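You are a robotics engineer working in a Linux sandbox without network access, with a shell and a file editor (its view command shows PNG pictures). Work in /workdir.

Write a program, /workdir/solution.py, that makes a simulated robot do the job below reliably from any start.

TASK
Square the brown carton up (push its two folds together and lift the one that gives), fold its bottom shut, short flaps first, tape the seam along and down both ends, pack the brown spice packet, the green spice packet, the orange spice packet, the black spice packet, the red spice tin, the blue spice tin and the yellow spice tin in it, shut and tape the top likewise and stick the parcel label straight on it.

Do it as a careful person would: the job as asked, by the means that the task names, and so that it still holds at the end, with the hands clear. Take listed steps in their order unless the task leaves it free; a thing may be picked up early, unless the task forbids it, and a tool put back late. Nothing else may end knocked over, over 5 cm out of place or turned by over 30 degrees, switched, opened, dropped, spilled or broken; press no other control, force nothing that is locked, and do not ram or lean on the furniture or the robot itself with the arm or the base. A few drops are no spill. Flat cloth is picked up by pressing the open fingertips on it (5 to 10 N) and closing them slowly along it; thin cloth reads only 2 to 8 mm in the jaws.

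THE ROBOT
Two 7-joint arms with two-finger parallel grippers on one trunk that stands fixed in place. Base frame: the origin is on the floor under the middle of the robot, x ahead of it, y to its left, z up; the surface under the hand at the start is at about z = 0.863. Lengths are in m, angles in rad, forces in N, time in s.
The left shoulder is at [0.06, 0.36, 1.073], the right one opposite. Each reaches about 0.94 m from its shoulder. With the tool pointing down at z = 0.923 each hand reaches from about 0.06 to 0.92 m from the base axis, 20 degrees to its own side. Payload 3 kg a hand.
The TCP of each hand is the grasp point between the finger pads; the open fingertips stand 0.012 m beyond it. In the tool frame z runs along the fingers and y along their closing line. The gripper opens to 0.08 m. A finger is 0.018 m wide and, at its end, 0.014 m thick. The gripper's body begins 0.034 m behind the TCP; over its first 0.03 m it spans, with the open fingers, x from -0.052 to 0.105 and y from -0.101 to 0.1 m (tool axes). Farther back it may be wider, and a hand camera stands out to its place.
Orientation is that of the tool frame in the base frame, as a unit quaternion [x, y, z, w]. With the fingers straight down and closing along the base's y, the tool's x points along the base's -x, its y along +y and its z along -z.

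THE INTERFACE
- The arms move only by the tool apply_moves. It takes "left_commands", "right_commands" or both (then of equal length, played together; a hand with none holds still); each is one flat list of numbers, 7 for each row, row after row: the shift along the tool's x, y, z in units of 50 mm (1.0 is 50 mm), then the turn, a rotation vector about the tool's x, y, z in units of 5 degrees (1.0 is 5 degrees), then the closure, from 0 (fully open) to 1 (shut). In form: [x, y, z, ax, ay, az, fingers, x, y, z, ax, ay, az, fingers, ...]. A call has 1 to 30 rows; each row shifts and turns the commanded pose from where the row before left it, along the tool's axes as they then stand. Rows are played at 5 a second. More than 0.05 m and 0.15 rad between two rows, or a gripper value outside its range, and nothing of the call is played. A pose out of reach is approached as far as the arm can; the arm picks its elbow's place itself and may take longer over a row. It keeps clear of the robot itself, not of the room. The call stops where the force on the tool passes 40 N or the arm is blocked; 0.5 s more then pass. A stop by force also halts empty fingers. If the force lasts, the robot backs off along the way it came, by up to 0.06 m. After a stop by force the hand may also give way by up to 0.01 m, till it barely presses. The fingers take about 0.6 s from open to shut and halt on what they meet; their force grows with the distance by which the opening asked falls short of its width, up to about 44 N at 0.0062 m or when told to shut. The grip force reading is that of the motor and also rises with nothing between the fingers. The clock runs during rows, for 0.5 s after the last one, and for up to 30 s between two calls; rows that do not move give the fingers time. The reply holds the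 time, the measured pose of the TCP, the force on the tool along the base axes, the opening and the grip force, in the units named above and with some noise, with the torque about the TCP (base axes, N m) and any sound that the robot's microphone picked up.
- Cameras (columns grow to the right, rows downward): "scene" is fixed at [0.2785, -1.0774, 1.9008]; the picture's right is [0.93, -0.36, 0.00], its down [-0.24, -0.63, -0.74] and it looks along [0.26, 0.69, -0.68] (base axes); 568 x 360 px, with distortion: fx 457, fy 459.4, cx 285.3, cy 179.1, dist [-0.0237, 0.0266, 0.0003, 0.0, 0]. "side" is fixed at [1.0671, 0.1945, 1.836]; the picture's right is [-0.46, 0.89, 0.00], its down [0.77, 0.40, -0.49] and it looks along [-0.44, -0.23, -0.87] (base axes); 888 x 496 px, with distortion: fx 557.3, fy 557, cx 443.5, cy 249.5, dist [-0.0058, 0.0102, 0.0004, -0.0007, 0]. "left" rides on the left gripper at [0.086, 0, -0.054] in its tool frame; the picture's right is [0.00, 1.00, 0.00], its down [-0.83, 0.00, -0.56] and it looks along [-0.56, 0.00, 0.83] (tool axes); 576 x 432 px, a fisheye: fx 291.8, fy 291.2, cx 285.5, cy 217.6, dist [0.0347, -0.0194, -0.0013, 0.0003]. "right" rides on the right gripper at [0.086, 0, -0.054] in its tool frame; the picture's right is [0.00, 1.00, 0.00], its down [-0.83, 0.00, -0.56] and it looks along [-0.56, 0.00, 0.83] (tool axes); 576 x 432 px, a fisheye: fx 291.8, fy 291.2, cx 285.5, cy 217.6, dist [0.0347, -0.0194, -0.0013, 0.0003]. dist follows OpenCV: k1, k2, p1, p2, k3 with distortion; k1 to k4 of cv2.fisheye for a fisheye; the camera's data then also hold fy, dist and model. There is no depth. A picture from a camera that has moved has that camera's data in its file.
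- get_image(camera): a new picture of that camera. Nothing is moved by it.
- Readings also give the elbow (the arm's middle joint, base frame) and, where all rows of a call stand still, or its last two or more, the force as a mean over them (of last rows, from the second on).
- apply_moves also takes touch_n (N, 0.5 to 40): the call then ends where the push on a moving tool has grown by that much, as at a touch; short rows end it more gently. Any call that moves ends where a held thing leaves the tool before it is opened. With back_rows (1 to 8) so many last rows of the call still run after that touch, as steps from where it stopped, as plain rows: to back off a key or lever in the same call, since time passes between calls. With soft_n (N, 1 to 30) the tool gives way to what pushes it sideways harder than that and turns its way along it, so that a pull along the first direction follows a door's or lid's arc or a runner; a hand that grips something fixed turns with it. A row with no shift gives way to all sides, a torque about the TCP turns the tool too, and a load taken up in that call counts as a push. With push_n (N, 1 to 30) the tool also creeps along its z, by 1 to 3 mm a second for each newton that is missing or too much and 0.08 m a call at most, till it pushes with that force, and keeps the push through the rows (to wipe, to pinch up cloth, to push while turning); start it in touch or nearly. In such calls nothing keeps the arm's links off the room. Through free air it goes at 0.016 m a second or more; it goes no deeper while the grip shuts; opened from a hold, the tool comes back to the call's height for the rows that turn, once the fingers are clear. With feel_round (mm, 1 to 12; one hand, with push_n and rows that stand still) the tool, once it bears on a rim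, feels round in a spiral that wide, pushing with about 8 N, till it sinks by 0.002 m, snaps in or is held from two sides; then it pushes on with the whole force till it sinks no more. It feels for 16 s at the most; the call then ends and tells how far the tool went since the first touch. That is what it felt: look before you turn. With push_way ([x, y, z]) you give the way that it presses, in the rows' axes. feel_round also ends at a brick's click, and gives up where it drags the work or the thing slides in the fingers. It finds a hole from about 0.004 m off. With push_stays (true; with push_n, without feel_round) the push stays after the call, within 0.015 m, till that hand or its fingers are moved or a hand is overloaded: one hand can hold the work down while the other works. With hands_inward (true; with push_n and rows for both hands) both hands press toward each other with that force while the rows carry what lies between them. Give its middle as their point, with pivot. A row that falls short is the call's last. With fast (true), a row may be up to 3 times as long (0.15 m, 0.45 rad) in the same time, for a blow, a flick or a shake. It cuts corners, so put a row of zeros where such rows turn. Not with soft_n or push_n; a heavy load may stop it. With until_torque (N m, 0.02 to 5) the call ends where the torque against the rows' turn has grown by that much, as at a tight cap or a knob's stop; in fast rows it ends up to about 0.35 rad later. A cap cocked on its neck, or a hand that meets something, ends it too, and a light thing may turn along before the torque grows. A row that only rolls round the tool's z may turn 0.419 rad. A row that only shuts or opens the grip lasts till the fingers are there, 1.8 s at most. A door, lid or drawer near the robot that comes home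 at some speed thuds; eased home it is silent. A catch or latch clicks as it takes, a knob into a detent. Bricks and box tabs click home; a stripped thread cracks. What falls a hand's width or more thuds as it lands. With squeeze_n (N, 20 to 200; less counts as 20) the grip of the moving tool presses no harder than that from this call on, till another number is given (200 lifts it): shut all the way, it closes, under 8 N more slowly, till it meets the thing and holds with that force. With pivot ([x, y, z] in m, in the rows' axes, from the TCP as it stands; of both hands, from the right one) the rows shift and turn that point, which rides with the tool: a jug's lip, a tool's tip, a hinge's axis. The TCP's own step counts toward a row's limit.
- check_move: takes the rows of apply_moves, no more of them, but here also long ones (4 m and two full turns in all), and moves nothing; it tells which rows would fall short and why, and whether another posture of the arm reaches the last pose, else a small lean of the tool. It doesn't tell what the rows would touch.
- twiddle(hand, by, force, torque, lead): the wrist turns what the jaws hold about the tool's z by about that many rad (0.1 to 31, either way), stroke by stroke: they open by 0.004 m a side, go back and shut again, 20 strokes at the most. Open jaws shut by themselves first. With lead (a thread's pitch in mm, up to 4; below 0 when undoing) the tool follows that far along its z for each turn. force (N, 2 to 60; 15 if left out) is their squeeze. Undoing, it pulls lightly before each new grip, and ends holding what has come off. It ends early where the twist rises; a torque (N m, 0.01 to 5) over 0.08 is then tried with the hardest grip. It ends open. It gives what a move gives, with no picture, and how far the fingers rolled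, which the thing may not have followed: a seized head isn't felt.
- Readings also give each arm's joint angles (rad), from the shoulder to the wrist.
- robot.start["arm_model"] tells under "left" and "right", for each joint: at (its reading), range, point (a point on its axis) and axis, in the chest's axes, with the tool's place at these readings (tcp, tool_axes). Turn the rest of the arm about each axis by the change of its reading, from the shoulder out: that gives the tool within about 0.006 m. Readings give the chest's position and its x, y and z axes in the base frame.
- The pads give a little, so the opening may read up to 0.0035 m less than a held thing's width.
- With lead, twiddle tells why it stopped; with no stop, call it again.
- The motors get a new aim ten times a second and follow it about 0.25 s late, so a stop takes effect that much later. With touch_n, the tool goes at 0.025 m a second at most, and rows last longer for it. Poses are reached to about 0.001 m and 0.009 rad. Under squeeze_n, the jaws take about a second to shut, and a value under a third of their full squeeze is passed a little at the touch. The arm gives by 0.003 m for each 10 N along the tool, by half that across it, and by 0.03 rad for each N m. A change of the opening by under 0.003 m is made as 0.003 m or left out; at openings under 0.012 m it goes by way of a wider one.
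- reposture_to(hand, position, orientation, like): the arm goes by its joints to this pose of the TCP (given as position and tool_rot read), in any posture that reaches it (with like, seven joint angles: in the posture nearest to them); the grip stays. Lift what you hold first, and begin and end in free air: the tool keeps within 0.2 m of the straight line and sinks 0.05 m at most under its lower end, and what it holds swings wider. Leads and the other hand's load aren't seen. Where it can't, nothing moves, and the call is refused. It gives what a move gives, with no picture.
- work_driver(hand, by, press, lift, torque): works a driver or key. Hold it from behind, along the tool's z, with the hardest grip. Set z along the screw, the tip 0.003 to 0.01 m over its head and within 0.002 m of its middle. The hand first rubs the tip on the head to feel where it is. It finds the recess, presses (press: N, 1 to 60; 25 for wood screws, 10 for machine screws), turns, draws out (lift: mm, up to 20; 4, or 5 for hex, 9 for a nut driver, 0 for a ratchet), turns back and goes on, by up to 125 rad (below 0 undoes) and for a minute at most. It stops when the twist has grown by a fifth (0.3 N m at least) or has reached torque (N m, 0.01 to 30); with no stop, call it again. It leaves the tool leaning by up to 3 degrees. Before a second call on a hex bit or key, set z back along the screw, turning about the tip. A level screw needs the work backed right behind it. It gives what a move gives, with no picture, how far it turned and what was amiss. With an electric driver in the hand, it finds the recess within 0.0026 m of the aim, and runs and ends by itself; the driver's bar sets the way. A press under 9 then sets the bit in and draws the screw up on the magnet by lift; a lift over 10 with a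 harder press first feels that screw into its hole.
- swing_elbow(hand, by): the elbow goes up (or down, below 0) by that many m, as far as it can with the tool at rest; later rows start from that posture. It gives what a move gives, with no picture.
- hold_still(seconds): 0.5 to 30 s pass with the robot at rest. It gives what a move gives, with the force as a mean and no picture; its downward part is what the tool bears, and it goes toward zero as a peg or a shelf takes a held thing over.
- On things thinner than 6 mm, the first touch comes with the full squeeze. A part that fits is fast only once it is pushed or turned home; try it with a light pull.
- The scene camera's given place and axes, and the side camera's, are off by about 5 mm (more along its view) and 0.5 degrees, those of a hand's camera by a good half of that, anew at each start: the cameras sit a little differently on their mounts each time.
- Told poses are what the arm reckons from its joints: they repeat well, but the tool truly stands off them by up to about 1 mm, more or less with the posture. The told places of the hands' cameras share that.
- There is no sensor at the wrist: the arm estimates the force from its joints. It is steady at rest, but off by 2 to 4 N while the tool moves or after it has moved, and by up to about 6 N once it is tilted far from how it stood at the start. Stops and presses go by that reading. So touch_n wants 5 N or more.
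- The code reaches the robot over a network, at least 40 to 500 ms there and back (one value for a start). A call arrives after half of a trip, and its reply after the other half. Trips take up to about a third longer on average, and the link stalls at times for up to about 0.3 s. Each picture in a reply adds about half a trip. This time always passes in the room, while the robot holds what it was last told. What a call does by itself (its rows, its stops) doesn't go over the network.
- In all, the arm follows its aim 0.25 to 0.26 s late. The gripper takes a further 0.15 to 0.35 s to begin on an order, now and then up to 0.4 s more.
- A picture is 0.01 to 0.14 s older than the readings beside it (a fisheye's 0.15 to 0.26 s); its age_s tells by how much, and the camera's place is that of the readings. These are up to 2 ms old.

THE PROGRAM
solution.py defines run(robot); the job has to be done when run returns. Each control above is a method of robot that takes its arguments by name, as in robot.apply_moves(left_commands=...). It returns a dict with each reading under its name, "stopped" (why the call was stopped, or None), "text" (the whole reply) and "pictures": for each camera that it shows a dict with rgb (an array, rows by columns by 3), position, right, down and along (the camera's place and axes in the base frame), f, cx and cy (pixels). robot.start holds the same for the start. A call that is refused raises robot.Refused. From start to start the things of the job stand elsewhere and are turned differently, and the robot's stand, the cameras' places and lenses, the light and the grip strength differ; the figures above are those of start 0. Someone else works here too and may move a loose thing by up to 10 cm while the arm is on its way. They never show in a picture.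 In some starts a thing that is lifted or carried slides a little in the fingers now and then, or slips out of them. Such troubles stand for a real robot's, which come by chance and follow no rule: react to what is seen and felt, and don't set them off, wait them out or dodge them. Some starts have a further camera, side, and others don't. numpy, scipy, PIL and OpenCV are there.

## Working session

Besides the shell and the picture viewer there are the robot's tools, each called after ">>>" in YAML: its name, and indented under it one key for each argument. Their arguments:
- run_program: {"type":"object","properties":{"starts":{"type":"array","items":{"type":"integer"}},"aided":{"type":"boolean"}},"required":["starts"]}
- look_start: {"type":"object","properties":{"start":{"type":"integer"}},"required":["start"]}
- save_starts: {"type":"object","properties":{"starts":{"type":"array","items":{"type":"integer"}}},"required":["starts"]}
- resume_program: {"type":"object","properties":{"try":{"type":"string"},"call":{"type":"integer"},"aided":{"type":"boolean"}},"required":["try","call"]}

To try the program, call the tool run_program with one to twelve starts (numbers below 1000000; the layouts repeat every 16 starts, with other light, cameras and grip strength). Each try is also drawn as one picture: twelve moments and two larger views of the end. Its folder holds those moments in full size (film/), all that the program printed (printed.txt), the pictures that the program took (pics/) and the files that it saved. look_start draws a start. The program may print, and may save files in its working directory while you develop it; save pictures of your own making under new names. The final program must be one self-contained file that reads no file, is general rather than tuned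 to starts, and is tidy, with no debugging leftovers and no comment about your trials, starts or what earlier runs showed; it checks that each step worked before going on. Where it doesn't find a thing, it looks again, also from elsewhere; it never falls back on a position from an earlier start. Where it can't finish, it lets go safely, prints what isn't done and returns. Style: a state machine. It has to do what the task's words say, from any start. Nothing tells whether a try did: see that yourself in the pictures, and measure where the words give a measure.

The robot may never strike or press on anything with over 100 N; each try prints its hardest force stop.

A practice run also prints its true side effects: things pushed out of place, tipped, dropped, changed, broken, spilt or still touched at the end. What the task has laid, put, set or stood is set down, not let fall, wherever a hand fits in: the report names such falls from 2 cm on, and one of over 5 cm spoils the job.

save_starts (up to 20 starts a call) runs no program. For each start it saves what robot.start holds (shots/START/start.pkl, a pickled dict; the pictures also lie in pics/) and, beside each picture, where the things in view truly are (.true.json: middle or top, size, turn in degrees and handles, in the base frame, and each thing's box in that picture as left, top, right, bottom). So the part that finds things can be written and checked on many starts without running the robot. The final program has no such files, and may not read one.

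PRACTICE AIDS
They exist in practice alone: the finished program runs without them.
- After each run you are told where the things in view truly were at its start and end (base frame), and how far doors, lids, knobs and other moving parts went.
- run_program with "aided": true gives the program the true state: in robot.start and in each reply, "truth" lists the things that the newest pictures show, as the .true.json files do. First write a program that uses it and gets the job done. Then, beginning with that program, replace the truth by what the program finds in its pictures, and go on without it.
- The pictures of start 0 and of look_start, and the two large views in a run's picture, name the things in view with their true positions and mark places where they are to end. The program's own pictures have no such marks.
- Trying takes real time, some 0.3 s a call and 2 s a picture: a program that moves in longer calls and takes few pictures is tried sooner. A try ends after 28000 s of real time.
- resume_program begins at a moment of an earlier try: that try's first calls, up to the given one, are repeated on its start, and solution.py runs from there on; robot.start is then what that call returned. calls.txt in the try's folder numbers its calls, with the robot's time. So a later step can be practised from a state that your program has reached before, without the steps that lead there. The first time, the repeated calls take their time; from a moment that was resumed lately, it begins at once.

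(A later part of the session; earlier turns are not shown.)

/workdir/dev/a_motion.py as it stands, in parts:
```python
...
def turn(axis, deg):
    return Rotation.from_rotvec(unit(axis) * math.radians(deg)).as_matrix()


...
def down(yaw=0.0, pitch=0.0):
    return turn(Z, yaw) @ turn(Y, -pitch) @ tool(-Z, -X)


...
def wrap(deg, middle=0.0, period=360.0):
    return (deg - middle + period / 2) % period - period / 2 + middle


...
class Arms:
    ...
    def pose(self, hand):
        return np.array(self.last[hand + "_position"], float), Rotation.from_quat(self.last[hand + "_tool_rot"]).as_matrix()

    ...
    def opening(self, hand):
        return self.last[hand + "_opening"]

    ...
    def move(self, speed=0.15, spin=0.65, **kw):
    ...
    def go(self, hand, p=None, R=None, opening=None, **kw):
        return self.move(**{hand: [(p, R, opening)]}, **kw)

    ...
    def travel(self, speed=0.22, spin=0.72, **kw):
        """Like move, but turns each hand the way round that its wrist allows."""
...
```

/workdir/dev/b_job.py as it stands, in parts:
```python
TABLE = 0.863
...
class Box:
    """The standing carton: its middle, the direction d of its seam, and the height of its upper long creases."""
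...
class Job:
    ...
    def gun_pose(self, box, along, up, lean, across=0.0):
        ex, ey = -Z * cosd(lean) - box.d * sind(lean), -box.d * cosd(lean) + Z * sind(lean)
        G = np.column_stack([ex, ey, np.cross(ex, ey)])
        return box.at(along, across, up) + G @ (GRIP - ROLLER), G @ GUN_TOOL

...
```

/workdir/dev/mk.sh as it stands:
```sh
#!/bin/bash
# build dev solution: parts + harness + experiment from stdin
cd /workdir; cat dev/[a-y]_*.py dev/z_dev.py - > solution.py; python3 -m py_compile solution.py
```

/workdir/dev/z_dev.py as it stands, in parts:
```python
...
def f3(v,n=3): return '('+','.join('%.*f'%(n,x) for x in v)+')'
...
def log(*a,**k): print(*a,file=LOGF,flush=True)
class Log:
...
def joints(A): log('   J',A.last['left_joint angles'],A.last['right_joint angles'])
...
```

```bash
cd /workdir; for s in 19 24; do echo == $s; sed -n '/^#60/,/^#68/p' runs/044_start$s/log.txt | cut -c1-260; done; echo == 20;  grep -B9 -A2 "new held spice tin .0.428" runs/044_start20/log.txt | cut -c1-150;  echo == 23;  grep -B9 -A2 "new held spice tin .0.641" runs/044_start23/log.txt | cut -c1-150; echo == 24;  grep -B9 -A2 "new held spice packet .0.774" runs/044_start24/log.txt | cut -c1-150; for s in 17 18 19; do echo == gun $s; sed -n '/^#11/,/^#22/p' runs/044_start$s/log.txt | cut -c1-120; done; cat runs/044_start19/printed.txt | tail -5
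```

```text
== 19
#60  t115 L(0.4819,0.2796,0.9908) F(0.5,-0.4,-1.2) o0.0698   
#61 img left 
#62  t117 L(0.4818,0.2793,0.9265) F(-0.1,-0.8,0.6) o0.0698   
#63  t118 L(0.4814,0.2791,0.9015) F(0.7,0.6,1.2) o0.0698   
#64  t121 L(0.4815,0.2791,0.9016) F(0.7,0.7,1.3) o0.0429   
#65  t123 L(0.4818,0.2799,1.0359) F(0.5,-0.7,0.1) o0.0282  STOP:stopped in row 5 (left hand): the held thing left the tool; the commanded pose is now the measured one 
#66 img left 
    new held spice packet [0.496, 0.284, 0.882] 114.0 0
#67  t129 L(0.4820,0.2800,0.9133) F(0.6,-0.7,2.9) o0.0003  STOP:stopped in row 5 (left hand): the force on the tool changed by as much as was asked; the commanded pose now li 
#68  t131 L(0.4815,0.2802,0.9907) F(0.9,-1.0,-0.1) o0.0704   
== 24
#60  t118 L(0.6899,0.4105,0.9920) F(1.4,-1.4,-0.2) o0.0703   
#61 img left 
#62  t119 L(0.6902,0.4106,0.9275) F(1.9,0.0,0.3) o0.0703   
#63  t121 L(0.6908,0.4107,0.9022) F(1.1,-0.5,0.0) o0.0703   
#64  t124 L(0.6903,0.4108,0.9020) F(0.9,-1.4,-1.0) o0.0429   
#65  t125 L(0.6898,0.4105,1.0015) F(1.2,-0.8,-1.0) o0.0281  STOP:stopped in row 4 (left hand): the held thing left the tool; the commanded pose is now the measured one 
#66 img left 
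    new held spice packet [0.686, 0.41, 0.882] -146.0 0
#67  t130 L(0.6905,0.4113,0.9134) F(1.6,0.6,1.5) o0.0000  STOP:stopped in row 4 (left hand): the force on the tool changed by as much as was asked; the commanded pose now li 
#68  t133 L(0.6887,0.4108,0.9904) F(1.3,0.6,-0.9) o0.0695   
== 20
#31  t54 L(0.4983,0.2041,0.9022) F(0.1,-0.2,-0.2) o0.0470   
#32  t56 L(0.4974,0.2042,0.9917) F(0.0,0.1,-0.5) o0.0700   
#33  t58 L(0.3963,0.0523,0.9917) F(0.2,0.8,0.5) o0.0700   
#34 img left 
#35  t60 L(0.3967,0.0519,0.9266) F(-0.2,-0.5,0.4) o0.0700   
#36  t61 L(0.3963,0.0521,0.9016) F(-0.5,1.3,0.2) o0.0700   
#37  t65 L(0.3963,0.0521,0.9017) F(-0.3,1.3,0.1) o0.0000   
#38  t70 L(0.3970,0.0515,0.9314) F(-0.4,0.5,0.1) o0.0000   
#39 img left 
    new held spice tin [0.428, 0.128, 0.882] -30.0 0
#40  t72 L(0.3967,0.0521,0.9033) F(-0.8,0.2,0.5) o0.0000   
#41  t75 L(0.3961,0.0521,0.9919) F(0.0,0.5,0.6) o0.0701   
== 23
#22  t38 R(0.7651,-0.4821,1.0890) F(-0.2,0.1,0.4) o0.0800   
#23 img right 
#24  t41 L(0.6259,0.2161,0.9910) F(-0.9,-0.3,0.6) o0.0690   
#25 img left 
#26  t43 L(0.6264,0.2160,0.9261) F(-1.1,-0.8,0.0) o0.0690   
#27  t44 L(0.6263,0.2164,0.9005) F(-0.3,-0.7,0.4) o0.0690   
#28  t49 L(0.6263,0.2163,0.9006) F(-0.3,-0.6,0.4) o0.0000   
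#29  t55 L(0.6263,0.2162,0.9313) F(-0.1,-0.4,0.6) o0.0000   
#30 img left 
    new held spice tin [0.641, 0.306, 0.882] 28.0 0
#31  t58 L(0.6260,0.2162,0.9021) F(-0.6,0.1,0.0) o0.0000   
#32  t60 L(0.6266,0.2164,0.9907) F(-0.2,-0.2,-0.6) o0.0699   
== 24
#49  t92 L(0.5541,0.3523,0.9028) F(0.5,-0.1,-0.5) o0.0471   
#50  t94 L(0.5539,0.3522,0.9919) F(1.0,0.4,-0.5) o0.0699   
#51  t97 L(0.6848,0.2353,0.9926) F(-0.2,-0.1,-0.2) o0.0699   
#52 img left 
#53  t99 L(0.6851,0.2348,0.9264) F(1.4,0.5,0.0) o0.0699   
#54  t101 L(0.6848,0.2348,0.9016) F(1.0,0.3,1.0) o0.0699   
#55  t105 L(0.6847,0.2347,0.9015) F(1.1,0.3,0.7) o0.0000   
#56  t111 L(0.6852,0.2346,0.9324) F(0.7,0.2,-0.6) o0.0000   
#57 img left 
    new held spice packet [0.774, 0.227, 0.882] 6.0 0
#58  t113 L(0.6848,0.2351,0.9027) F(1.4,-1.1,0.3) o0.0000   
#59  t116 L(0.6846,0.2351,0.9916) F(1.2,0.1,-0.9) o0.0703   
== gun 17
#11  t15 R(0.5118,-0.5211,0.8904) F(0.7,2.0,1.2) o0.0501   
#12  t17 R(0.5116,-0.5210,0.8902) F(0.0,2.0,0.2) o0.0219   
#13 img right 
#14  t19 R(0.5116,-0.5216,0.9901) F(-0.8,1.6,-5.3) o0.0219   
#15 img right 
    new gunup red tape gun [0.557, -0.501, 0.991] 3.0 0
#16  t27 R(0.5114,-0.5208,1.0468) F(-1.3,1.3,-5.1) o0.0219   
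#17  t30 R(0.5113,-0.5210,0.9894) F(-0.6,0.4,-3.8) o0.0219   
#18 img right 
#19  t32 R(0.5114,-0.5214,0.9297) F(-0.1,1.1,-3.2) o0.0219   
#20  t34 R(0.5113,-0.5205,0.8920) F(0.6,1.4,-3.9) o0.0219   
#21  t37 R(0.4617,-0.5239,1.0924) F(0.4,0.8,-0.6) o0.0501   
#22  t40 R(0.7476,-0.6492,1.0888) F(0.1,0.9,-0.1) o0.0798   
== gun 18
#11  t16 R(0.6016,-0.4386,0.8903) F(-0.8,-0.6,1.3) o0.0502   
#12  t18 R(0.6015,-0.4386,0.8903) F(-1.1,-0.6,1.2) o0.0221   
#13 img right 
#14  t20 R(0.6008,-0.4386,0.9902) F(0.5,-0.2,-4.6) o0.0221   
#15 img right 
    new gunup red tape gun [0.643, -0.414, 0.977] 9.0 17
#16  t28 R(0.6009,-0.4389,1.0472) F(0.3,1.0,-5.0) o0.0221   
#17  t31 R(0.6011,-0.4390,0.9898) F(-1.0,-1.2,-3.7) o0.0221   
#18 img right 
#19  t33 R(0.6015,-0.4386,0.9308) F(0.4,-0.5,-1.4) o0.0221   
#20  t36 R(0.6018,-0.4384,0.8931) F(-0.6,-0.9,-0.4) o0.0221   
#21  t39 R(0.5516,-0.4462,1.0932) F(0.6,0.7,-1.5) o0.0502   
#22  t41 R(0.7264,-0.5920,1.0892) F(-0.9,0.1,-0.1) o0.0799   
== gun 19
#11  t12 R(0.5637,-0.3634,0.8906) F(-0.5,0.3,2.1) o0.0502   
#12  t14 R(0.5630,-0.3635,0.8904) F(-3.1,0.2,2.0) o0.0221   
#13 img right 
#14  t16 R(0.5625,-0.3636,0.9906) F(0.0,-1.4,-3.0) o0.0221   
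#15 img right 
    new gunup red tape gun [0.605, -0.337, 0.992] 11.0 0
#16  t22 R(0.5626,-0.3635,1.0483) F(-1.2,-0.8,-4.4) o0.0221   
#17  t25 R(0.5633,-0.3636,0.9912) F(-0.4,-0.4,-3.3) o0.0221   
#18 img right 
    new gunup red tape gun [0.605, -0.338, 0.977] 11.0 18
#19  t27 R(0.5636,-0.3635,0.9309) F(-1.1,-2.1,1.5) o0.0221   
#20  t29 R(0.5636,-0.3637,0.8927) F(-0.4,-0.3,1.4) o0.0221   
#21  t32 R(0.5141,-0.3733,1.0922) F(1.3,-0.2,1.0) o0.0499   
#22  t34 R(0.6784,-0.5143,1.0883) F(1.0,-1.5,-0.8) o0.0800   
```

```bash
cd /workdir
dev/mk.sh <<'E'
def view(hand,eye,pitch):
    R=down(0,pitch-34); return np.array(eye,float)-R@[0.086,0,-0.054],R
def run(robot):
    r=Log(robot); j=Job(r); A=j.arms; r.abort=False; r.quiet=True
    r.brief=lambda:''
    def rel(h,name,tag):
        r.get_image(camera=h); p,R=A.pose(h)
        c=[t for t in r.now if t['name']==name]
        if not c: r.get_image(camera='scene'); c=[t for t in r.now if t['name']==name]
        if not c: log(tag,'unseen'); return
        t=min(c,key=lambda t:np.linalg.norm(t['centre']-p))
        log(tag,'t%.0f'%A.last['t'],f3(R.T@(t['centre']-p)*1000,0),'tilt',t['tilt'],'grip',A.last[h+'_grip_force'],A.opening(h)); return t
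    A.travel(left=[view('left',[0.40,0.24,1.33],20)],right=[view('right',[0.55,-0.36,1.3],20)])
    r.get_image(camera='left'); P=[t for t in r.now if t['name']=='spice packet' and t['centre'][0]<0.78]+[t for t in r.now if t['name']=='spice tin'][:1]
    r.get_image(camera='right'); g=r.truth['red tape gun']; G=turn(Z,g['yaw']); o=np.array(g['centre'])-G@[0.097,0.017,0]
    for t in P[-3:]*2:
        p=np.array([*t['centre'][:2],TABLE+0.018]); R=down(wrap(t['yaw'],-30,180))
        A.travel(left=[(p+0.1*Z,R,0.06),(p+0.04*Z,R)])
        if A.move(left=[(p,R)],touch_n=10)['stopped']: A.go('left',p+0.1*Z); continue
        A.move(left=[(None,None,0.0)]*4,squeeze_n=20)
        if A.opening('left')<0.03: log('moved'); A.go('left',p+0.1*Z,opening=0.06); continue
        rel('left',t['name'],'took')
        for k in range(5):
            if A.move(left=[(p+0.2*Z-0.1*Y,R),(p+0.2*Z,R)])['stopped']: break
            rel('left',t['name'],'  ')
        else:
            A.go('left',p+0.04*Z); A.move(left=[(p+0.001*Z,R)],touch_n=8); A.move(left=[(None,None,0.06)]*3+[(p+0.1*Z,R)])
    A.travel(left=[view('left',[0.40,0.3,1.3],20)])
    R=G@down(0,13); gp=o+G@[0.052,0,-0.004]
    A.travel(right=[(gp+0.15*Z,R,0.05),(gp+0.035*Z,R)]); A.go('right',gp,touch_n=8)
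    A.move(right=[(None,None,0.0)]*4,squeeze_n=200); rel('right','red tape gun','gun')
    for k in range(4):
        A.move(right=[(gp+0.2*Z,R),(gp+0.1*Z,R)]); rel('right','red tape gun','  ')
    box=Box((0.535,0.02),170,0.15); Q=j.gun_pose(box,0,0,90)[1]@turn(Y,13); V=j.gun_pose(box,0,0,20)[1]@turn(Y,13)
    A.travel(right=[([0.52,-0.3,1.2],None),([0.55,-0.2,1.25],Q),([0.55,-0.1,1.22],V)]); joints(A)
    for k in range(5):
        A.move(right=[([0.5,-0.05,1.2],V),([0.55,-0.1,1.22],V)]); rel('right','red tape gun','  v')
    A.travel(right=[([0.55,-0.2,1.25],Q),([0.5,-0.33,1.2],R),(gp+0.04*Z,R)]); rel('right','red tape gun','  back')
    A.go('right',gp+0.001*Z,touch_n=8); A.move(right=[(None,None,0.05)]*3+[(gp+0.15*Z,R)])
E
```

```text
(no output)
```

>>> run_program:
  starts: [18,19,24,21]
  aided: true

```text
start 18: the program ran to its end; ended at 265 s after 133 calls; force stops 0; side effects: none; picture: runs/045_start18/film.png
truly, at the start (base frame, m): brown carton middle [0.689, -0.019, 0.865], turned -90.0 degrees; spice packet middle [0.726, 0.163, 0.882], turned -81.0 degrees; brown carton inside top [0.644, -0.019, 0.951], turned -90.0 degrees; spice packet middle [0.905, 0.153, 0.882], turned -33.0 degrees; spice packet middle [0.818, 0.232, 0.882], turned -5.0 degrees; spice packet middle [0.631, 0.359, 0.882], turned -154.0 degrees; spice tin middle [0.589, 0.224, 0.882], turned 125.0 degrees; spice tin middle [0.443, 0.213, 0.882], turned -155.0 degrees; spice tin middle [0.667, 0.278, 0.882], turned -15.0 degrees; parcel label middle [0.746, -0.591, 0.938], turned -89.0 degrees; brown carton back bottom flap middle [0.596, -0.19, 0.875], turned to 0.0 degrees (shut 90.0, open 0.0); brown carton right bottom flap middle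 [0.601, -0.225, 0.868], turned to -0.0 degrees (shut 90.0, open 0.0); brown carton front bottom flap middle [0.595, -0.02, 0.865], turned to 0.0 degrees (shut 90.0, open 0.0); brown carton left bottom flap middle [0.598, 0.015, 0.872], turned to 0.0 degrees (shut 90.0, open 0.0); brown carton back wall middle [0.69, -0.189, 0.875], turned to 178.0 degrees (shut 90.0, open 0.0); brown carton left wall middle [0.688, 0.016, 0.872], turned to 2.0 degrees (shut 90.0, open 0.0)
truly, at the end (base frame, m): brown carton middle [0.689, -0.019, 0.865], turned -90.0 degrees; spice packet middle [0.724, 0.164, 0.882], turned -81.0 degrees; brown carton inside top [0.644, -0.019, 0.951], turned -90.0 degrees; spice packet middle [0.905, 0.153, 0.882], turned -33.0 degrees; spice packet middle [0.818, 0.232, 0.882], turned -5.0 degrees; spice packet middle [0.63, 0.36, 0.882], turned -154.0 degrees; spice tin middle [0.587, 0.224, 0.882], turned 125.0 degrees; spice tin middle [0.443, 0.213, 0.882], turned -155.0 degrees; spice tin middle [0.667, 0.278, 0.882], turned -15.0 degrees; parcel label middle [0.746, -0.591, 0.938], turned -89.0 degrees; red tape gun middle [0.644, -0.413, 0.892], turned 9.0 degrees; label feeder middle [0.772, -0.591, 0.9], turned -89.0 degrees; brown carton right bottom flap middle [0.601, -0.225, 0.868], turned to -0.0 degrees (shut 90.0, open 0.0); brown carton right wall middle [0.69, -0.224, 0.868], turned to 2.0 degrees (shut 90.0, open 0.0); brown carton back bottom flap middle [0.596, -0.19, 0.875], turned to 0.0 degrees (shut 90.0, open 0.0); brown carton back wall middle [0.69, -0.189, 0.875], turned to 178.0 degrees (shut 90.0, open 0.0)
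truly, parts that move: brown carton back bottom flap turns from 90 (shut) to 0 (open) degrees: 0 at the start, 0 to 0 on the way, 0 at the end; brown carton right bottom flap turns from 90 (shut) to 0 (open) degrees: -0 at the start, -0 to -0 on the way, -0 at the end; brown carton front bottom flap turns from 90 (shut) to 0 (open) degrees: 0 at the start, 0 to 0 on the way, 0 at the end; brown carton left bottom flap turns from 90 (shut) to 0 (open) degrees: 0 at the start, 0 to 0 on the way, 0 at the end; brown carton back wall turns from 90 (shut) to 0 (open) degrees: 178 at the start, 178 to 178 on the way, 178 at the end; brown carton left wall turns from 90 (shut) to 0 (open) degrees: 2 at the start, 2 to 2 on the way, 2 at the end; brown carton right top flap turns from 90 (shut) to 0 (open) degrees: -0 at the start, -0 to -0 on the way, -0 at the end; brown carton back top flap turns from 90 (shut) to 0 (open) degrees: 0 at the start, 0 to 0 on the way, 0 at the end

start 19: the program ran to its end; ended at 212 s after 133 calls; force stops 0; side effects: none; picture: runs/045_start19/film.png
truly, at the start (base frame, m): brown carton middle [0.559, -0.065, 0.865], turned -160.0 degrees; spice packet middle [0.725, 0.085, 0.882], turned -144.0 degrees; brown carton inside top [0.544, -0.023, 0.951], turned -160.0 degrees; spice packet middle [0.529, 0.157, 0.882], turned -87.0 degrees; spice packet middle [0.482, 0.28, 0.882], turned 118.0 degrees; spice packet middle [0.761, 0.348, 0.882], turned 143.0 degrees; spice tin middle [0.496, 0.448, 0.882], turned -153.0 degrees; spice tin middle [0.625, 0.27, 0.882], turned -81.0 degrees; spice tin middle [0.645, 0.346, 0.882], turned 117.0 degrees; parcel label middle [0.698, -0.514, 0.938], turned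 -82.0 degrees; brown carton left top flap middle [0.623, -0.137, 0.872], turned to 0.0 degrees (shut 90.0, open 0.0); brown carton front top flap middle [0.592, -0.153, 0.865], turned to 0.0 degrees (shut 90.0, open 0.0); brown carton left wall middle [0.592, -0.053, 0.872], turned to 2.0 degrees (shut 90.0, open 0.0); brown carton back top flap middle [0.432, -0.211, 0.875], turned to 0.0 degrees (shut 90.0, open 0.0); red tape gun middle [0.606, -0.338, 0.892], turned 11.0 degrees; brown carton back wall middle [0.4, -0.123, 0.875], turned to 178.0 degrees (shut 90.0, open 0.0)
truly, at the end (base frame, m): brown carton middle [0.559, -0.065, 0.865], turned -160.0 degrees; spice packet middle [0.725, 0.085, 0.882], turned -144.0 degrees; brown carton inside top [0.544, -0.023, 0.951], turned -160.0 degrees; spice packet middle [0.529, 0.157, 0.882], turned -87.0 degrees; spice packet middle [0.481, 0.279, 0.882], turned 118.0 degrees; spice packet middle [0.762, 0.348, 0.882], turned 143.0 degrees; spice tin middle [0.496, 0.448, 0.882], turned -153.0 degrees; spice tin middle [0.625, 0.27, 0.882], turned -81.0 degrees; spice tin middle [0.645, 0.346, 0.882], turned 117.0 degrees; parcel label middle [0.698, -0.514, 0.938], turned -82.0 degrees; red tape gun middle [0.606, -0.337, 0.892], turned 11.0 degrees; label feeder middle [0.724, -0.51, 0.9], turned -82.0 degrees; brown carton back top flap middle [0.432, -0.211, 0.875], turned to 0.0 degrees (shut 90.0, open 0.0); brown carton front top flap middle [0.592, -0.153, 0.865], turned to 0.0 degrees (shut 90.0, open 0.0); brown carton right top flap middle [0.398, -0.22, 0.868], turned to -0.0 degrees (shut 90.0, open 0.0); brown carton left top flap middle [0.623, -0.137, 0.872], turned to 0.0 degrees (shut 90.0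, open 0.0)
truly, parts that move: brown carton left top flap turns from 90 (shut) to 0 (open) degrees: 0 at the start, 0 to 0 on the way, 0 at the end; brown carton front top flap turns from 90 (shut) to 0 (open) degrees: 0 at the start, 0 to 0 on the way, 0 at the end; brown carton left wall turns from 90 (shut) to 0 (open) degrees: 2 at the start, 2 to 2 on the way, 2 at the end; brown carton back top flap turns from 90 (shut) to 0 (open) degrees: 0 at the start, 0 to 0 on the way, 0 at the end; brown carton back wall turns from 90 (shut) to 0 (open) degrees: 178 at the start, 178 to 178 on the way, 178 at the end; brown carton right top flap turns from 90 (shut) to 0 (open) degrees: -0 at the start, -0 to -0 on the way, -0 at the end; brown carton left bottom flap turns from 90 (shut) to 0 (open) degrees: 0 at the start, 0 to 0 on the way, 0 at the end; brown carton front bottom flap turns from 90 (shut) to 0 (open) degrees: 0 at the start, 0 to 0 on the way, 0 at the end

start 24: the program ran to its end; ended at 154 s after 85 calls; force stops 0; side effects: none; picture: runs/045_start24/film.png
truly, at the start (base frame, m): brown carton middle [0.622, -0.019, 0.865], turned -53.0 degrees; spice packet middle [0.685, 0.235, 0.882], turned 6.0 degrees; brown carton inside top [0.586, -0.046, 0.951], turned -53.0 degrees; spice packet middle [0.69, 0.411, 0.882], turned -150.0 degrees; spice packet middle [0.789, 0.151, 0.882], turned -61.0 degrees; spice packet middle [0.727, 0.323, 0.882], turned 95.0 degrees; spice tin middle [0.596, 0.255, 0.882], turned -120.0 degrees; spice tin middle [0.511, 0.193, 0.882], turned -50.0 degrees; spice tin middle [0.554, 0.352, 0.882], turned 173.0 degrees; parcel label middle [0.694, -0.57, 0.938], turned -87.0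 degrees; brown carton back bottom flap middle [0.648, -0.211, 0.875], turned to 0.0 degrees (shut 90.0, open 0.0); brown carton right bottom flap middle [0.672, -0.237, 0.868], turned to -0.0 degrees (shut 90.0, open 0.0); brown carton back wall middle [0.724, -0.155, 0.875], turned to 178.0 degrees (shut 90.0, open 0.0); brown carton front bottom flap middle [0.547, -0.075, 0.865], turned to 0.0 degrees (shut 90.0, open 0.0); red tape gun middle [0.667, -0.405, 0.892], turned 6.0 degrees; brown carton left bottom flap middle [0.529, -0.045, 0.872], turned to 0.0 degrees (shut 90.0, open 0.0)
truly, at the end (base frame, m): spice packet middle [0.685, 0.235, 0.882], turned 6.0 degrees; brown carton inside top [0.586, -0.046, 0.951], turned -53.0 degrees; spice packet middle [0.69, 0.411, 0.882], turned -150.0 degrees; spice packet middle [0.789, 0.151, 0.882], turned -61.0 degrees; spice packet middle [0.727, 0.345, 0.882], turned 93.0 degrees; spice tin middle [0.591, 0.269, 0.882], turned -121.0 degrees; spice tin middle [0.511, 0.193, 0.882], turned -50.0 degrees; spice tin middle [0.554, 0.352, 0.882], turned 173.0 degrees; parcel label middle [0.694, -0.57, 0.938], turned -87.0 degrees; red tape gun middle [0.668, -0.404, 0.892], turned 6.0 degrees; label feeder middle [0.72, -0.568, 0.9], turned -87.0 degrees; brown carton right bottom flap middle [0.672, -0.237, 0.868], turned to -0.0 degrees (shut 90.0, open 0.0); brown carton back bottom flap middle [0.648, -0.211, 0.875], turned to 0.0 degrees (shut 90.0, open 0.0); brown carton back wall middle [0.724, -0.155, 0.875], turned to 178.0 degrees (shut 90.0, open 0.0); brown carton front bottom flap middle [0.547, -0.075, 0.865], turned to 0.0 degrees (shut 90.0, open 0.0); brown carton back top flap middle [0.799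, -0.099, 0.875], turned to 0.0 degrees (shut 90.0, open 0.0)
truly, parts that move: brown carton back bottom flap turns from 90 (shut) to 0 (open) degrees: 0 at the start, 0 to 0 on the way, 0 at the end; brown carton right bottom flap turns from 90 (shut) to 0 (open) degrees: -0 at the start, -0 to -0 on the way, -0 at the end; brown carton back wall turns from 90 (shut) to 0 (open) degrees: 178 at the start, 178 to 178 on the way, 178 at the end; brown carton front bottom flap turns from 90 (shut) to 0 (open) degrees: 0 at the start, 0 to 0 on the way, 0 at the end; brown carton left bottom flap turns from 90 (shut) to 0 (open) degrees: 0 at the start, 0 to 0 on the way, 0 at the end; brown carton left top flap turns from 90 (shut) to 0 (open) degrees: 0 at the start, 0 to 0 on the way, 0 at the end; brown carton front top flap turns from 90 (shut) to 0 (open) degrees: 0 at the start, 0 to 0 on the way, 0 at the end; brown carton left wall turns from 90 (shut) to 0 (open) degrees: 2 at the start, 2 to 2 on the way, 2 at the end

start 21: the program ran to its end; ended at 195 s after 107 calls; force stops 0; side effects: none; picture: runs/045_start21/film.png
truly, at the start (base frame, m): spice packet middle [0.539, 0.234, 0.882], turned -160.0 degrees; brown carton inside top [0.536, 0.034, 0.951], turned 174.0 degrees; spice packet middle [0.582, 0.367, 0.882], turned -21.0 degrees; spice packet middle [0.8, 0.203, 0.882], turned -88.0 degrees; spice packet middle [0.773, 0.385, 0.882], turned 91.0 degrees; spice tin middle [0.456, 0.321, 0.882], turned -41.0 degrees; spice tin middle [0.442, 0.208, 0.882], turned -125.0 degrees; spice tin middle [0.651, 0.256, 0.882], turned 77.0 degrees; parcel label middle [0.687, -0.543, 0.938], turned -96.0 degrees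; brown carton left wall middle [0.567, -0.014, 0.872], turned to 2.0 degrees (shut 90.0, open 0.0); brown carton left top flap middle [0.558, -0.103, 0.872], turned to 0.0 degrees (shut 90.0, open 0.0); brown carton front top flap middle [0.522, -0.104, 0.865], turned to 0.0 degrees (shut 90.0, open 0.0); brown carton left bottom flap middle [0.576, 0.076, 0.872], turned to 0.0 degrees (shut 90.0, open 0.0); brown carton front bottom flap middle [0.541, 0.083, 0.865], turned to 0.0 degrees (shut 90.0, open 0.0); brown carton back wall middle [0.363, 0.007, 0.875], turned to 178.0 degrees (shut 90.0, open 0.0); brown carton back top flap middle [0.353, -0.086, 0.875], turned to 0.0 degrees (shut 90.0, open 0.0)
truly, at the end (base frame, m): spice packet middle [0.539, 0.234, 0.882], turned -160.0 degrees; brown carton inside top [0.536, 0.034, 0.951], turned 174.0 degrees; spice packet middle [0.582, 0.367, 0.882], turned -21.0 degrees; spice packet middle [0.8, 0.203, 0.882], turned -88.0 degrees; spice packet middle [0.773, 0.385, 0.882], turned 91.0 degrees; spice tin middle [0.402, 0.311, 0.882], turned -35.0 degrees; spice tin middle [0.442, 0.208, 0.882], turned -125.0 degrees; spice tin middle [0.651, 0.256, 0.882], turned 77.0 degrees; parcel label middle [0.687, -0.543, 0.938], turned -96.0 degrees; red tape gun middle [0.569, -0.419, 0.892], turned 2.0 degrees; label feeder middle [0.713, -0.546, 0.9], turned -96.0 degrees; brown carton left top flap middle [0.558, -0.103, 0.872], turned to 0.0 degrees (shut 90.0, open 0.0); brown carton front top flap middle [0.522, -0.104, 0.865], turned to 0.0 degrees (shut 90.0, open 0.0); brown carton back bottom flap middle [0.372, 0.1, 0.875], turned to 0.0 degrees (shut 90.0, open 0.0); brown carton back top flap middle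 [0.353, -0.086, 0.875], turned to 0.0 degrees (shut 90.0, open 0.0); brown carton front bottom flap middle [0.541, 0.083, 0.865], turned to 0.0 degrees (shut 90.0, open 0.0)
truly, parts that move: brown carton left wall turns from 90 (shut) to 0 (open) degrees: 2 at the start, 2 to 2 on the way, 2 at the end; brown carton left top flap turns from 90 (shut) to 0 (open) degrees: 0 at the start, 0 to 0 on the way, 0 at the end; brown carton front top flap turns from 90 (shut) to 0 (open) degrees: 0 at the start, 0 to 0 on the way, 0 at the end; brown carton left bottom flap turns from 90 (shut) to 0 (open) degrees: 0 at the start, 0 to 0 on the way, 0 at the end; brown carton front bottom flap turns from 90 (shut) to 0 (open) degrees: 0 at the start, 0 to 0 on the way, 0 at the end; brown carton back wall turns from 90 (shut) to 0 (open) degrees: 178 at the start, 178 to 178 on the way, 178 at the end; brown carton back top flap turns from 90 (shut) to 0 (open) degrees: 0 at the start, 0 to 0 on the way, 0 at the end; brown carton back bottom flap turns from 90 (shut) to 0 (open) degrees: 0 at the start, 0 to 0 on the way, 0 at the end
```

```bash
cd /workdir; for d in runs/045*; do echo == $d; cat $d/log.txt | cut -c1-170 | awk '{k=$0; sub(/t[0-9]+ /,"",k); sub(/grip.*/,"",k); if (k!=p) print; p=k}'; done
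```

```text
== runs/045_start18
took t12 (-0,-1,-1) tilt 0 grip 20.6 0.0432
   t16 (0,-0,-2) tilt 0 grip 21.2 0.0432
   t20 (0,-0,-1) tilt 0 grip 21.0 0.0432
   t23 (0,0,-1) tilt 0 grip 21.3 0.0432
   t26 (1,0,-2) tilt 0 grip 21.2 0.0432
   t29 (0,1,-2) tilt 0 grip 21.4 0.0432
took t46 (-0,-1,-2) tilt 0 grip 21.2 0.0432
   t50 (-0,-1,-2) tilt 0 grip 20.9 0.0432
   t54 (-1,0,-2) tilt 0 grip 21.2 0.0432
   t57 (-1,-1,-1) tilt 0 grip 21.1 0.0432
   t60 (0,-0,-2) tilt 0 grip 20.9 0.0432
   t63 (-1,0,-1) tilt 0 grip 21.1 0.0432
took t80 (-0,-0,-3) tilt 0 grip 20.6 0.0479
   t84 (-1,-1,-3) tilt 0 grip 21.0 0.0479
   t87 (-1,-0,-3) tilt 0 grip 20.8 0.0479
   t90 (-1,0,-3) tilt 0 grip 21.1 0.0479
   t94 (-0,-0,-3) tilt 0 grip 21.0 0.0479
   t97 (-0,1,-3) tilt 0 grip 20.7 0.0479
took t112 (-1,0,-2) tilt 0 grip 21.1 0.0432
   t116 (0,-0,-1) tilt 0 grip 21.0 0.0432
   t119 (0,0,-2) tilt 0 grip 21.0 0.0432
   t123 (1,-0,-2) tilt 0 grip 20.7 0.0432
   t126 (0,-0,-2) tilt 0 grip 21.3 0.0432
took t146 (-1,0,-3) tilt 0 grip 20.6 0.0432
   t150 (-1,0,-3) tilt 0 grip 21.2 0.0432
   t154 (-1,-0,-2) tilt 0 grip 20.9 0.0432
   t157 (-2,-0,-3) tilt 0 grip 21.1 0.0432
   t160 (-1,0,-3) tilt 0 grip 20.5 0.0432
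   t163 (-1,-0,-3) tilt 0 grip 21.5 0.0432
took t180 (-1,0,-5) tilt 0 grip 21.1 0.0479
   t184 (-1,-1,-4) tilt 0 grip 21.3 0.0479
   t187 (-1,-0,-4) tilt 0 grip 20.6 0.0479
   t193 (-2,-0,-4) tilt 0 grip 21.3 0.0479
   t197 (-2,-0,-5) tilt 0 grip 21.0 0.0479
gun t215 (-44,17,6) tilt 0 grip 20.7 0.0221
   t218 (-45,17,8) tilt 3 grip 21.2 0.0221
   t222 (-44,17,8) tilt 3 grip 20.8 0.0221
   t225 (-44,18,8) tilt 3 grip 21.5 0.0221
   t228 (-44,17,9) tilt 3 grip 20.9 0.0221
   J [0.244, -0.3, -0.099, 1.962, 0.009, 1.719, 0.154] [0.513, -0.105, -0.368, 2.318, 1.859, 1.496, 0.524]
  v t238 (-44,17,9) tilt 117 grip 21.5 0.0221
  v t241 (-44,17,8) tilt 117 grip 20.9 0.0221
  v t244 (-44,18,9) tilt 117 grip 21.5 0.0221
  v t246 (-43,17,9) tilt 117 grip 21.1 0.0221
  v t249 (-44,17,9) tilt 117 grip 20.9 0.0221
  back t258 (-43,17,9) tilt 3 grip 21.4 0.0221
== runs/045_start19
took t10 (-1,-0,-1) tilt 0 grip 18.3 0.0432
   t13 (-1,0,-1) tilt 0 grip 18.1 0.0432
   t18 (-1,-0,-1) tilt 0 grip 17.9 0.0432
   t20 (-1,0,-1) tilt 0 grip 18.0 0.0432
   t23 (-0,0,-1) tilt 0 grip 18.6 0.0432
took t37 (-1,-0,-1) tilt 0 grip 17.8 0.0432
   t40 (-0,0,-1) tilt 0 grip 18.0 0.0432
   t42 (-0,1,-1) tilt 0 grip 17.7 0.0432
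   t45 (-0,-0,-1) tilt 0 grip 17.9 0.0432
   t47 (-1,-0,-0) tilt 0 grip 18.5 0.0432
   t50 (-1,0,-1) tilt 0 grip 18.1 0.0432
took t63 (-0,-0,-2) tilt 0 grip 19.0 0.048
   t67 (-0,-0,-2) tilt 0 grip 18.4 0.048
   t69 (-1,1,-2) tilt 0 grip 19.0 0.048
   t72 (-1,0,-2) tilt 0 grip 18.6 0.048
   t74 (-1,1,-2) tilt 0 grip 19.0 0.048
   t76 (-0,0,-2) tilt 0 grip 18.6 0.048
took t91 (-1,0,-2) tilt 0 grip 18.5 0.0432
   t94 (-2,0,-2) tilt 0 grip 18.1 0.0432
   t96 (-1,0,-1) tilt 0 grip 18.3 0.0432
   t99 (-1,0,-2) tilt 0 grip 18.2 0.0432
   t104 (-2,0,-1) tilt 0 grip 17.9 0.0432
took t117 (-3,-1,-2) tilt 0 grip 18.1 0.0432
   t121 (-2,1,-2) tilt 0 grip 17.9 0.0432
   t123 (-2,-0,-2) tilt 0 grip 18.4 0.0432
   t125 (-3,0,-3) tilt 0 grip 18.8 0.0432
   t128 (-2,0,-2) tilt 0 grip 18.4 0.0432
#86  t132 L(0.7598,0.3486,0.9836) F(-0.2,-0.1,-1.1) o0.0266  STOP:stopped in row 4 (left hand): the held thing left the tool; the commanded pose is now the measured one h
#87  t136 L(0.7604,0.3482,0.9133) F(0.8,0.6,1.0) o0.0000  STOP:stopped in row 4 (left hand): the force on the tool changed by as much as was asked; the commanded pose now
took t146 (-0,0,-3) tilt 0 grip 19.9 0.048
   t149 (-0,0,-2) tilt 0 grip 19.0 0.048
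   t151 (-0,-0,-3) tilt 0 grip 19.8 0.048
   t154 (-1,-0,-3) tilt 0 grip 19.4 0.048
   t156 (-1,1,-3) tilt 0 grip 18.9 0.048
   t158 (0,-0,-3) tilt 0 grip 19.4 0.048
gun t174 (-44,18,6) tilt 0 grip 32.9 0.0221
   t176 (-45,18,5) tilt 0 grip 32.9 0.0221
   t179 (-45,18,6) tilt 0 grip 33.2 0.0221
   J [0.644, -0.33, -0.428, 1.953, -0.075, 1.724, 0.251] [0.449, -0.108, -0.305, 2.321, 1.857, 1.501, 0.522]
  v t192 (-45,17,6) tilt 115 grip 33.2 0.0221
  v t194 (-45,18,5) tilt 115 grip 32.9 0.0221
  v t196 (-45,17,6) tilt 115 grip 33.5 0.0221
  v t198 (-44,17,6) tilt 115 grip 32.6 0.0221
  v t200 (-44,17,5) tilt 115 grip 33.2 0.0221
  back t207 (-44,18,6) tilt 1 grip 32.8 0.0221
== runs/045_start21
took t11 (-0,1,-0) tilt 0 grip 18.7 0.0432
   t14 (-0,-0,-0) tilt 0 grip 17.8 0.0432
   t17 (0,0,-0) tilt 0 grip 18.0 0.0432
   t20 (-0,-0,0) tilt 0 grip 18.5 0.0432
   t23 (-0,-0,-1) tilt 0 grip 18.9 0.0432
   t26 (-0,-0,-0) tilt 0 grip 18.4 0.0432
took t40 (0,0,-1) tilt 0 grip 17.8 0.0432
   t44 (1,0,-1) tilt 0 grip 17.9 0.0432
   t47 (1,0,-2) tilt 0 grip 18.0 0.0432
   t50 (2,-1,-1) tilt 0 grip 18.3 0.0432
   t52 (0,0,-1) tilt 0 grip 18.3 0.0432
   t55 (-0,0,-2) tilt 0 grip 18.2 0.0432
moved
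took t79 (-0,0,-2) tilt 0 grip 18.3 0.0432
   t83 (0,0,-2) tilt 0 grip 18.3 0.0432
   t88 (-1,0,-2) tilt 0 grip 18.2 0.0432
   t91 (-0,-0,-2) tilt 0 grip 18.8 0.0432
   t94 (-1,-0,-1) tilt 0 grip 17.6 0.0432
took t109 (0,1,-2) tilt 0 grip 18.3 0.0432
   t113 (1,0,-1) tilt 0 grip 18.0 0.0432
   t116 (1,0,-3) tilt 0 grip 18.4 0.0432
   t118 (1,-0,-2) tilt 0 grip 18.4 0.0432
   t121 (2,1,-2) tilt 0 grip 18.6 0.0432
   t124 (2,-0,-2) tilt 0 grip 18.3 0.0432
moved
gun t151 (-45,17,6) tilt 0 grip 23.5 0.022
   t154 (-44,17,8) tilt 3 grip 22.9 0.022
   t157 (-44,16,9) tilt 3 grip 23.0 0.022
   t160 (-45,17,10) tilt 3 grip 23.1 0.022
   t162 (-44,17,9) tilt 3 grip 23.3 0.022
   J [-0.197, -0.305, 0.276, 1.951, 0.096, 1.728, 0.056] [0.576, -0.108, -0.429, 2.32, 1.855, 1.491, 0.518]
  v t171 (-45,17,8) tilt 117 grip 22.9 0.022
  v t174 (-45,17,7) tilt 117 grip 22.8 0.022
  v t177 (-45,17,8) tilt 117 grip 23.0 0.022
  v t182 (-45,18,8) tilt 117 grip 23.2 0.022
  back t189 (-45,17,9) tilt 3 grip 23.0 0.022
== runs/045_start24
took t11 (-1,0,-1) tilt 0 grip 17.5 0.0433
   t14 (-1,1,-0) tilt 0 grip 17.4 0.0433
   t17 (-0,0,-1) tilt 0 grip 18.1 0.0433
   t19 (-1,0,-1) tilt 0 grip 17.8 0.0433
   t25 (-2,1,-1) tilt 0 grip 17.5 0.0433
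took t41 (0,-0,-1) tilt 0 grip 18.0 0.0429
   t44 (0,-1,-1) tilt 0 grip 17.9 0.0429
   t50 (0,0,-0) tilt 0 grip 17.9 0.0429
   t52 (0,0,-1) tilt 0 grip 17.9 0.0429
#33  t55 L(0.7266,0.3226,1.0803) F(0.4,-1.0,0.7) o0.0331  STOP:stopped in row 8 (left hand): the held thing left the tool; the commanded pose is now the measured one hear
took t62 (-0,0,-1) tilt 0 grip 18.4 0.0479
#38  t66 L(0.5949,0.2547,1.0816) F(0.9,-0.7,-1.6) o0.0380  STOP:stopped in row 12 (left hand): the held thing left the tool; the commanded pose is now the measured one he
#40  t72 L(0.6908,0.4111,0.9133) F(1.9,-0.4,2.4) o0.0600  STOP:stopped in row 1 (left hand): the force on the tool changed by as much as was asked; the commanded pose now
took t83 (15,-1,-2) tilt 0 grip 20.0 0.0437
   t86 (16,-1,-2) tilt 0 grip 20.9 0.0437
#54  t97 L(0.7264,0.3226,1.0808) F(0.5,-1.6,-0.3) o0.0380  STOP:stopped in row 8 (left hand): the held thing left the tool; the commanded pose is now the measured one hea
#56  t101 L(0.5962,0.2548,0.9144) F(0.0,-0.2,1.5) o0.0600  STOP:stopped in row 1 (left hand): the force on the tool changed by as much as was asked; the commanded pose no
gun t113 (-46,17,5) tilt 0 grip 35.9 0.022
   t116 (-46,18,5) tilt 0 grip 35.8 0.022
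   t119 (-46,17,5) tilt 0 grip 36.0 0.022
   J [-0.456, -0.342, 0.48, 1.953, 0.159, 1.735, -0.009] [0.389, -0.103, -0.248, 2.32, 1.868, 1.499, 0.524]
  v t133 (-45,17,5) tilt 114 grip 36.3 0.022
  v t135 (-46,17,6) tilt 114 grip 36.5 0.022
  v t137 (-46,18,6) tilt 114 grip 36.7 0.022
  v t140 (-45,17,5) tilt 114 grip 36.6 0.022
  v t142 (-46,18,5) tilt 114 grip 36.4 0.022
  back t149 (-46,17,6) tilt 0 grip 36.5 0.022
```

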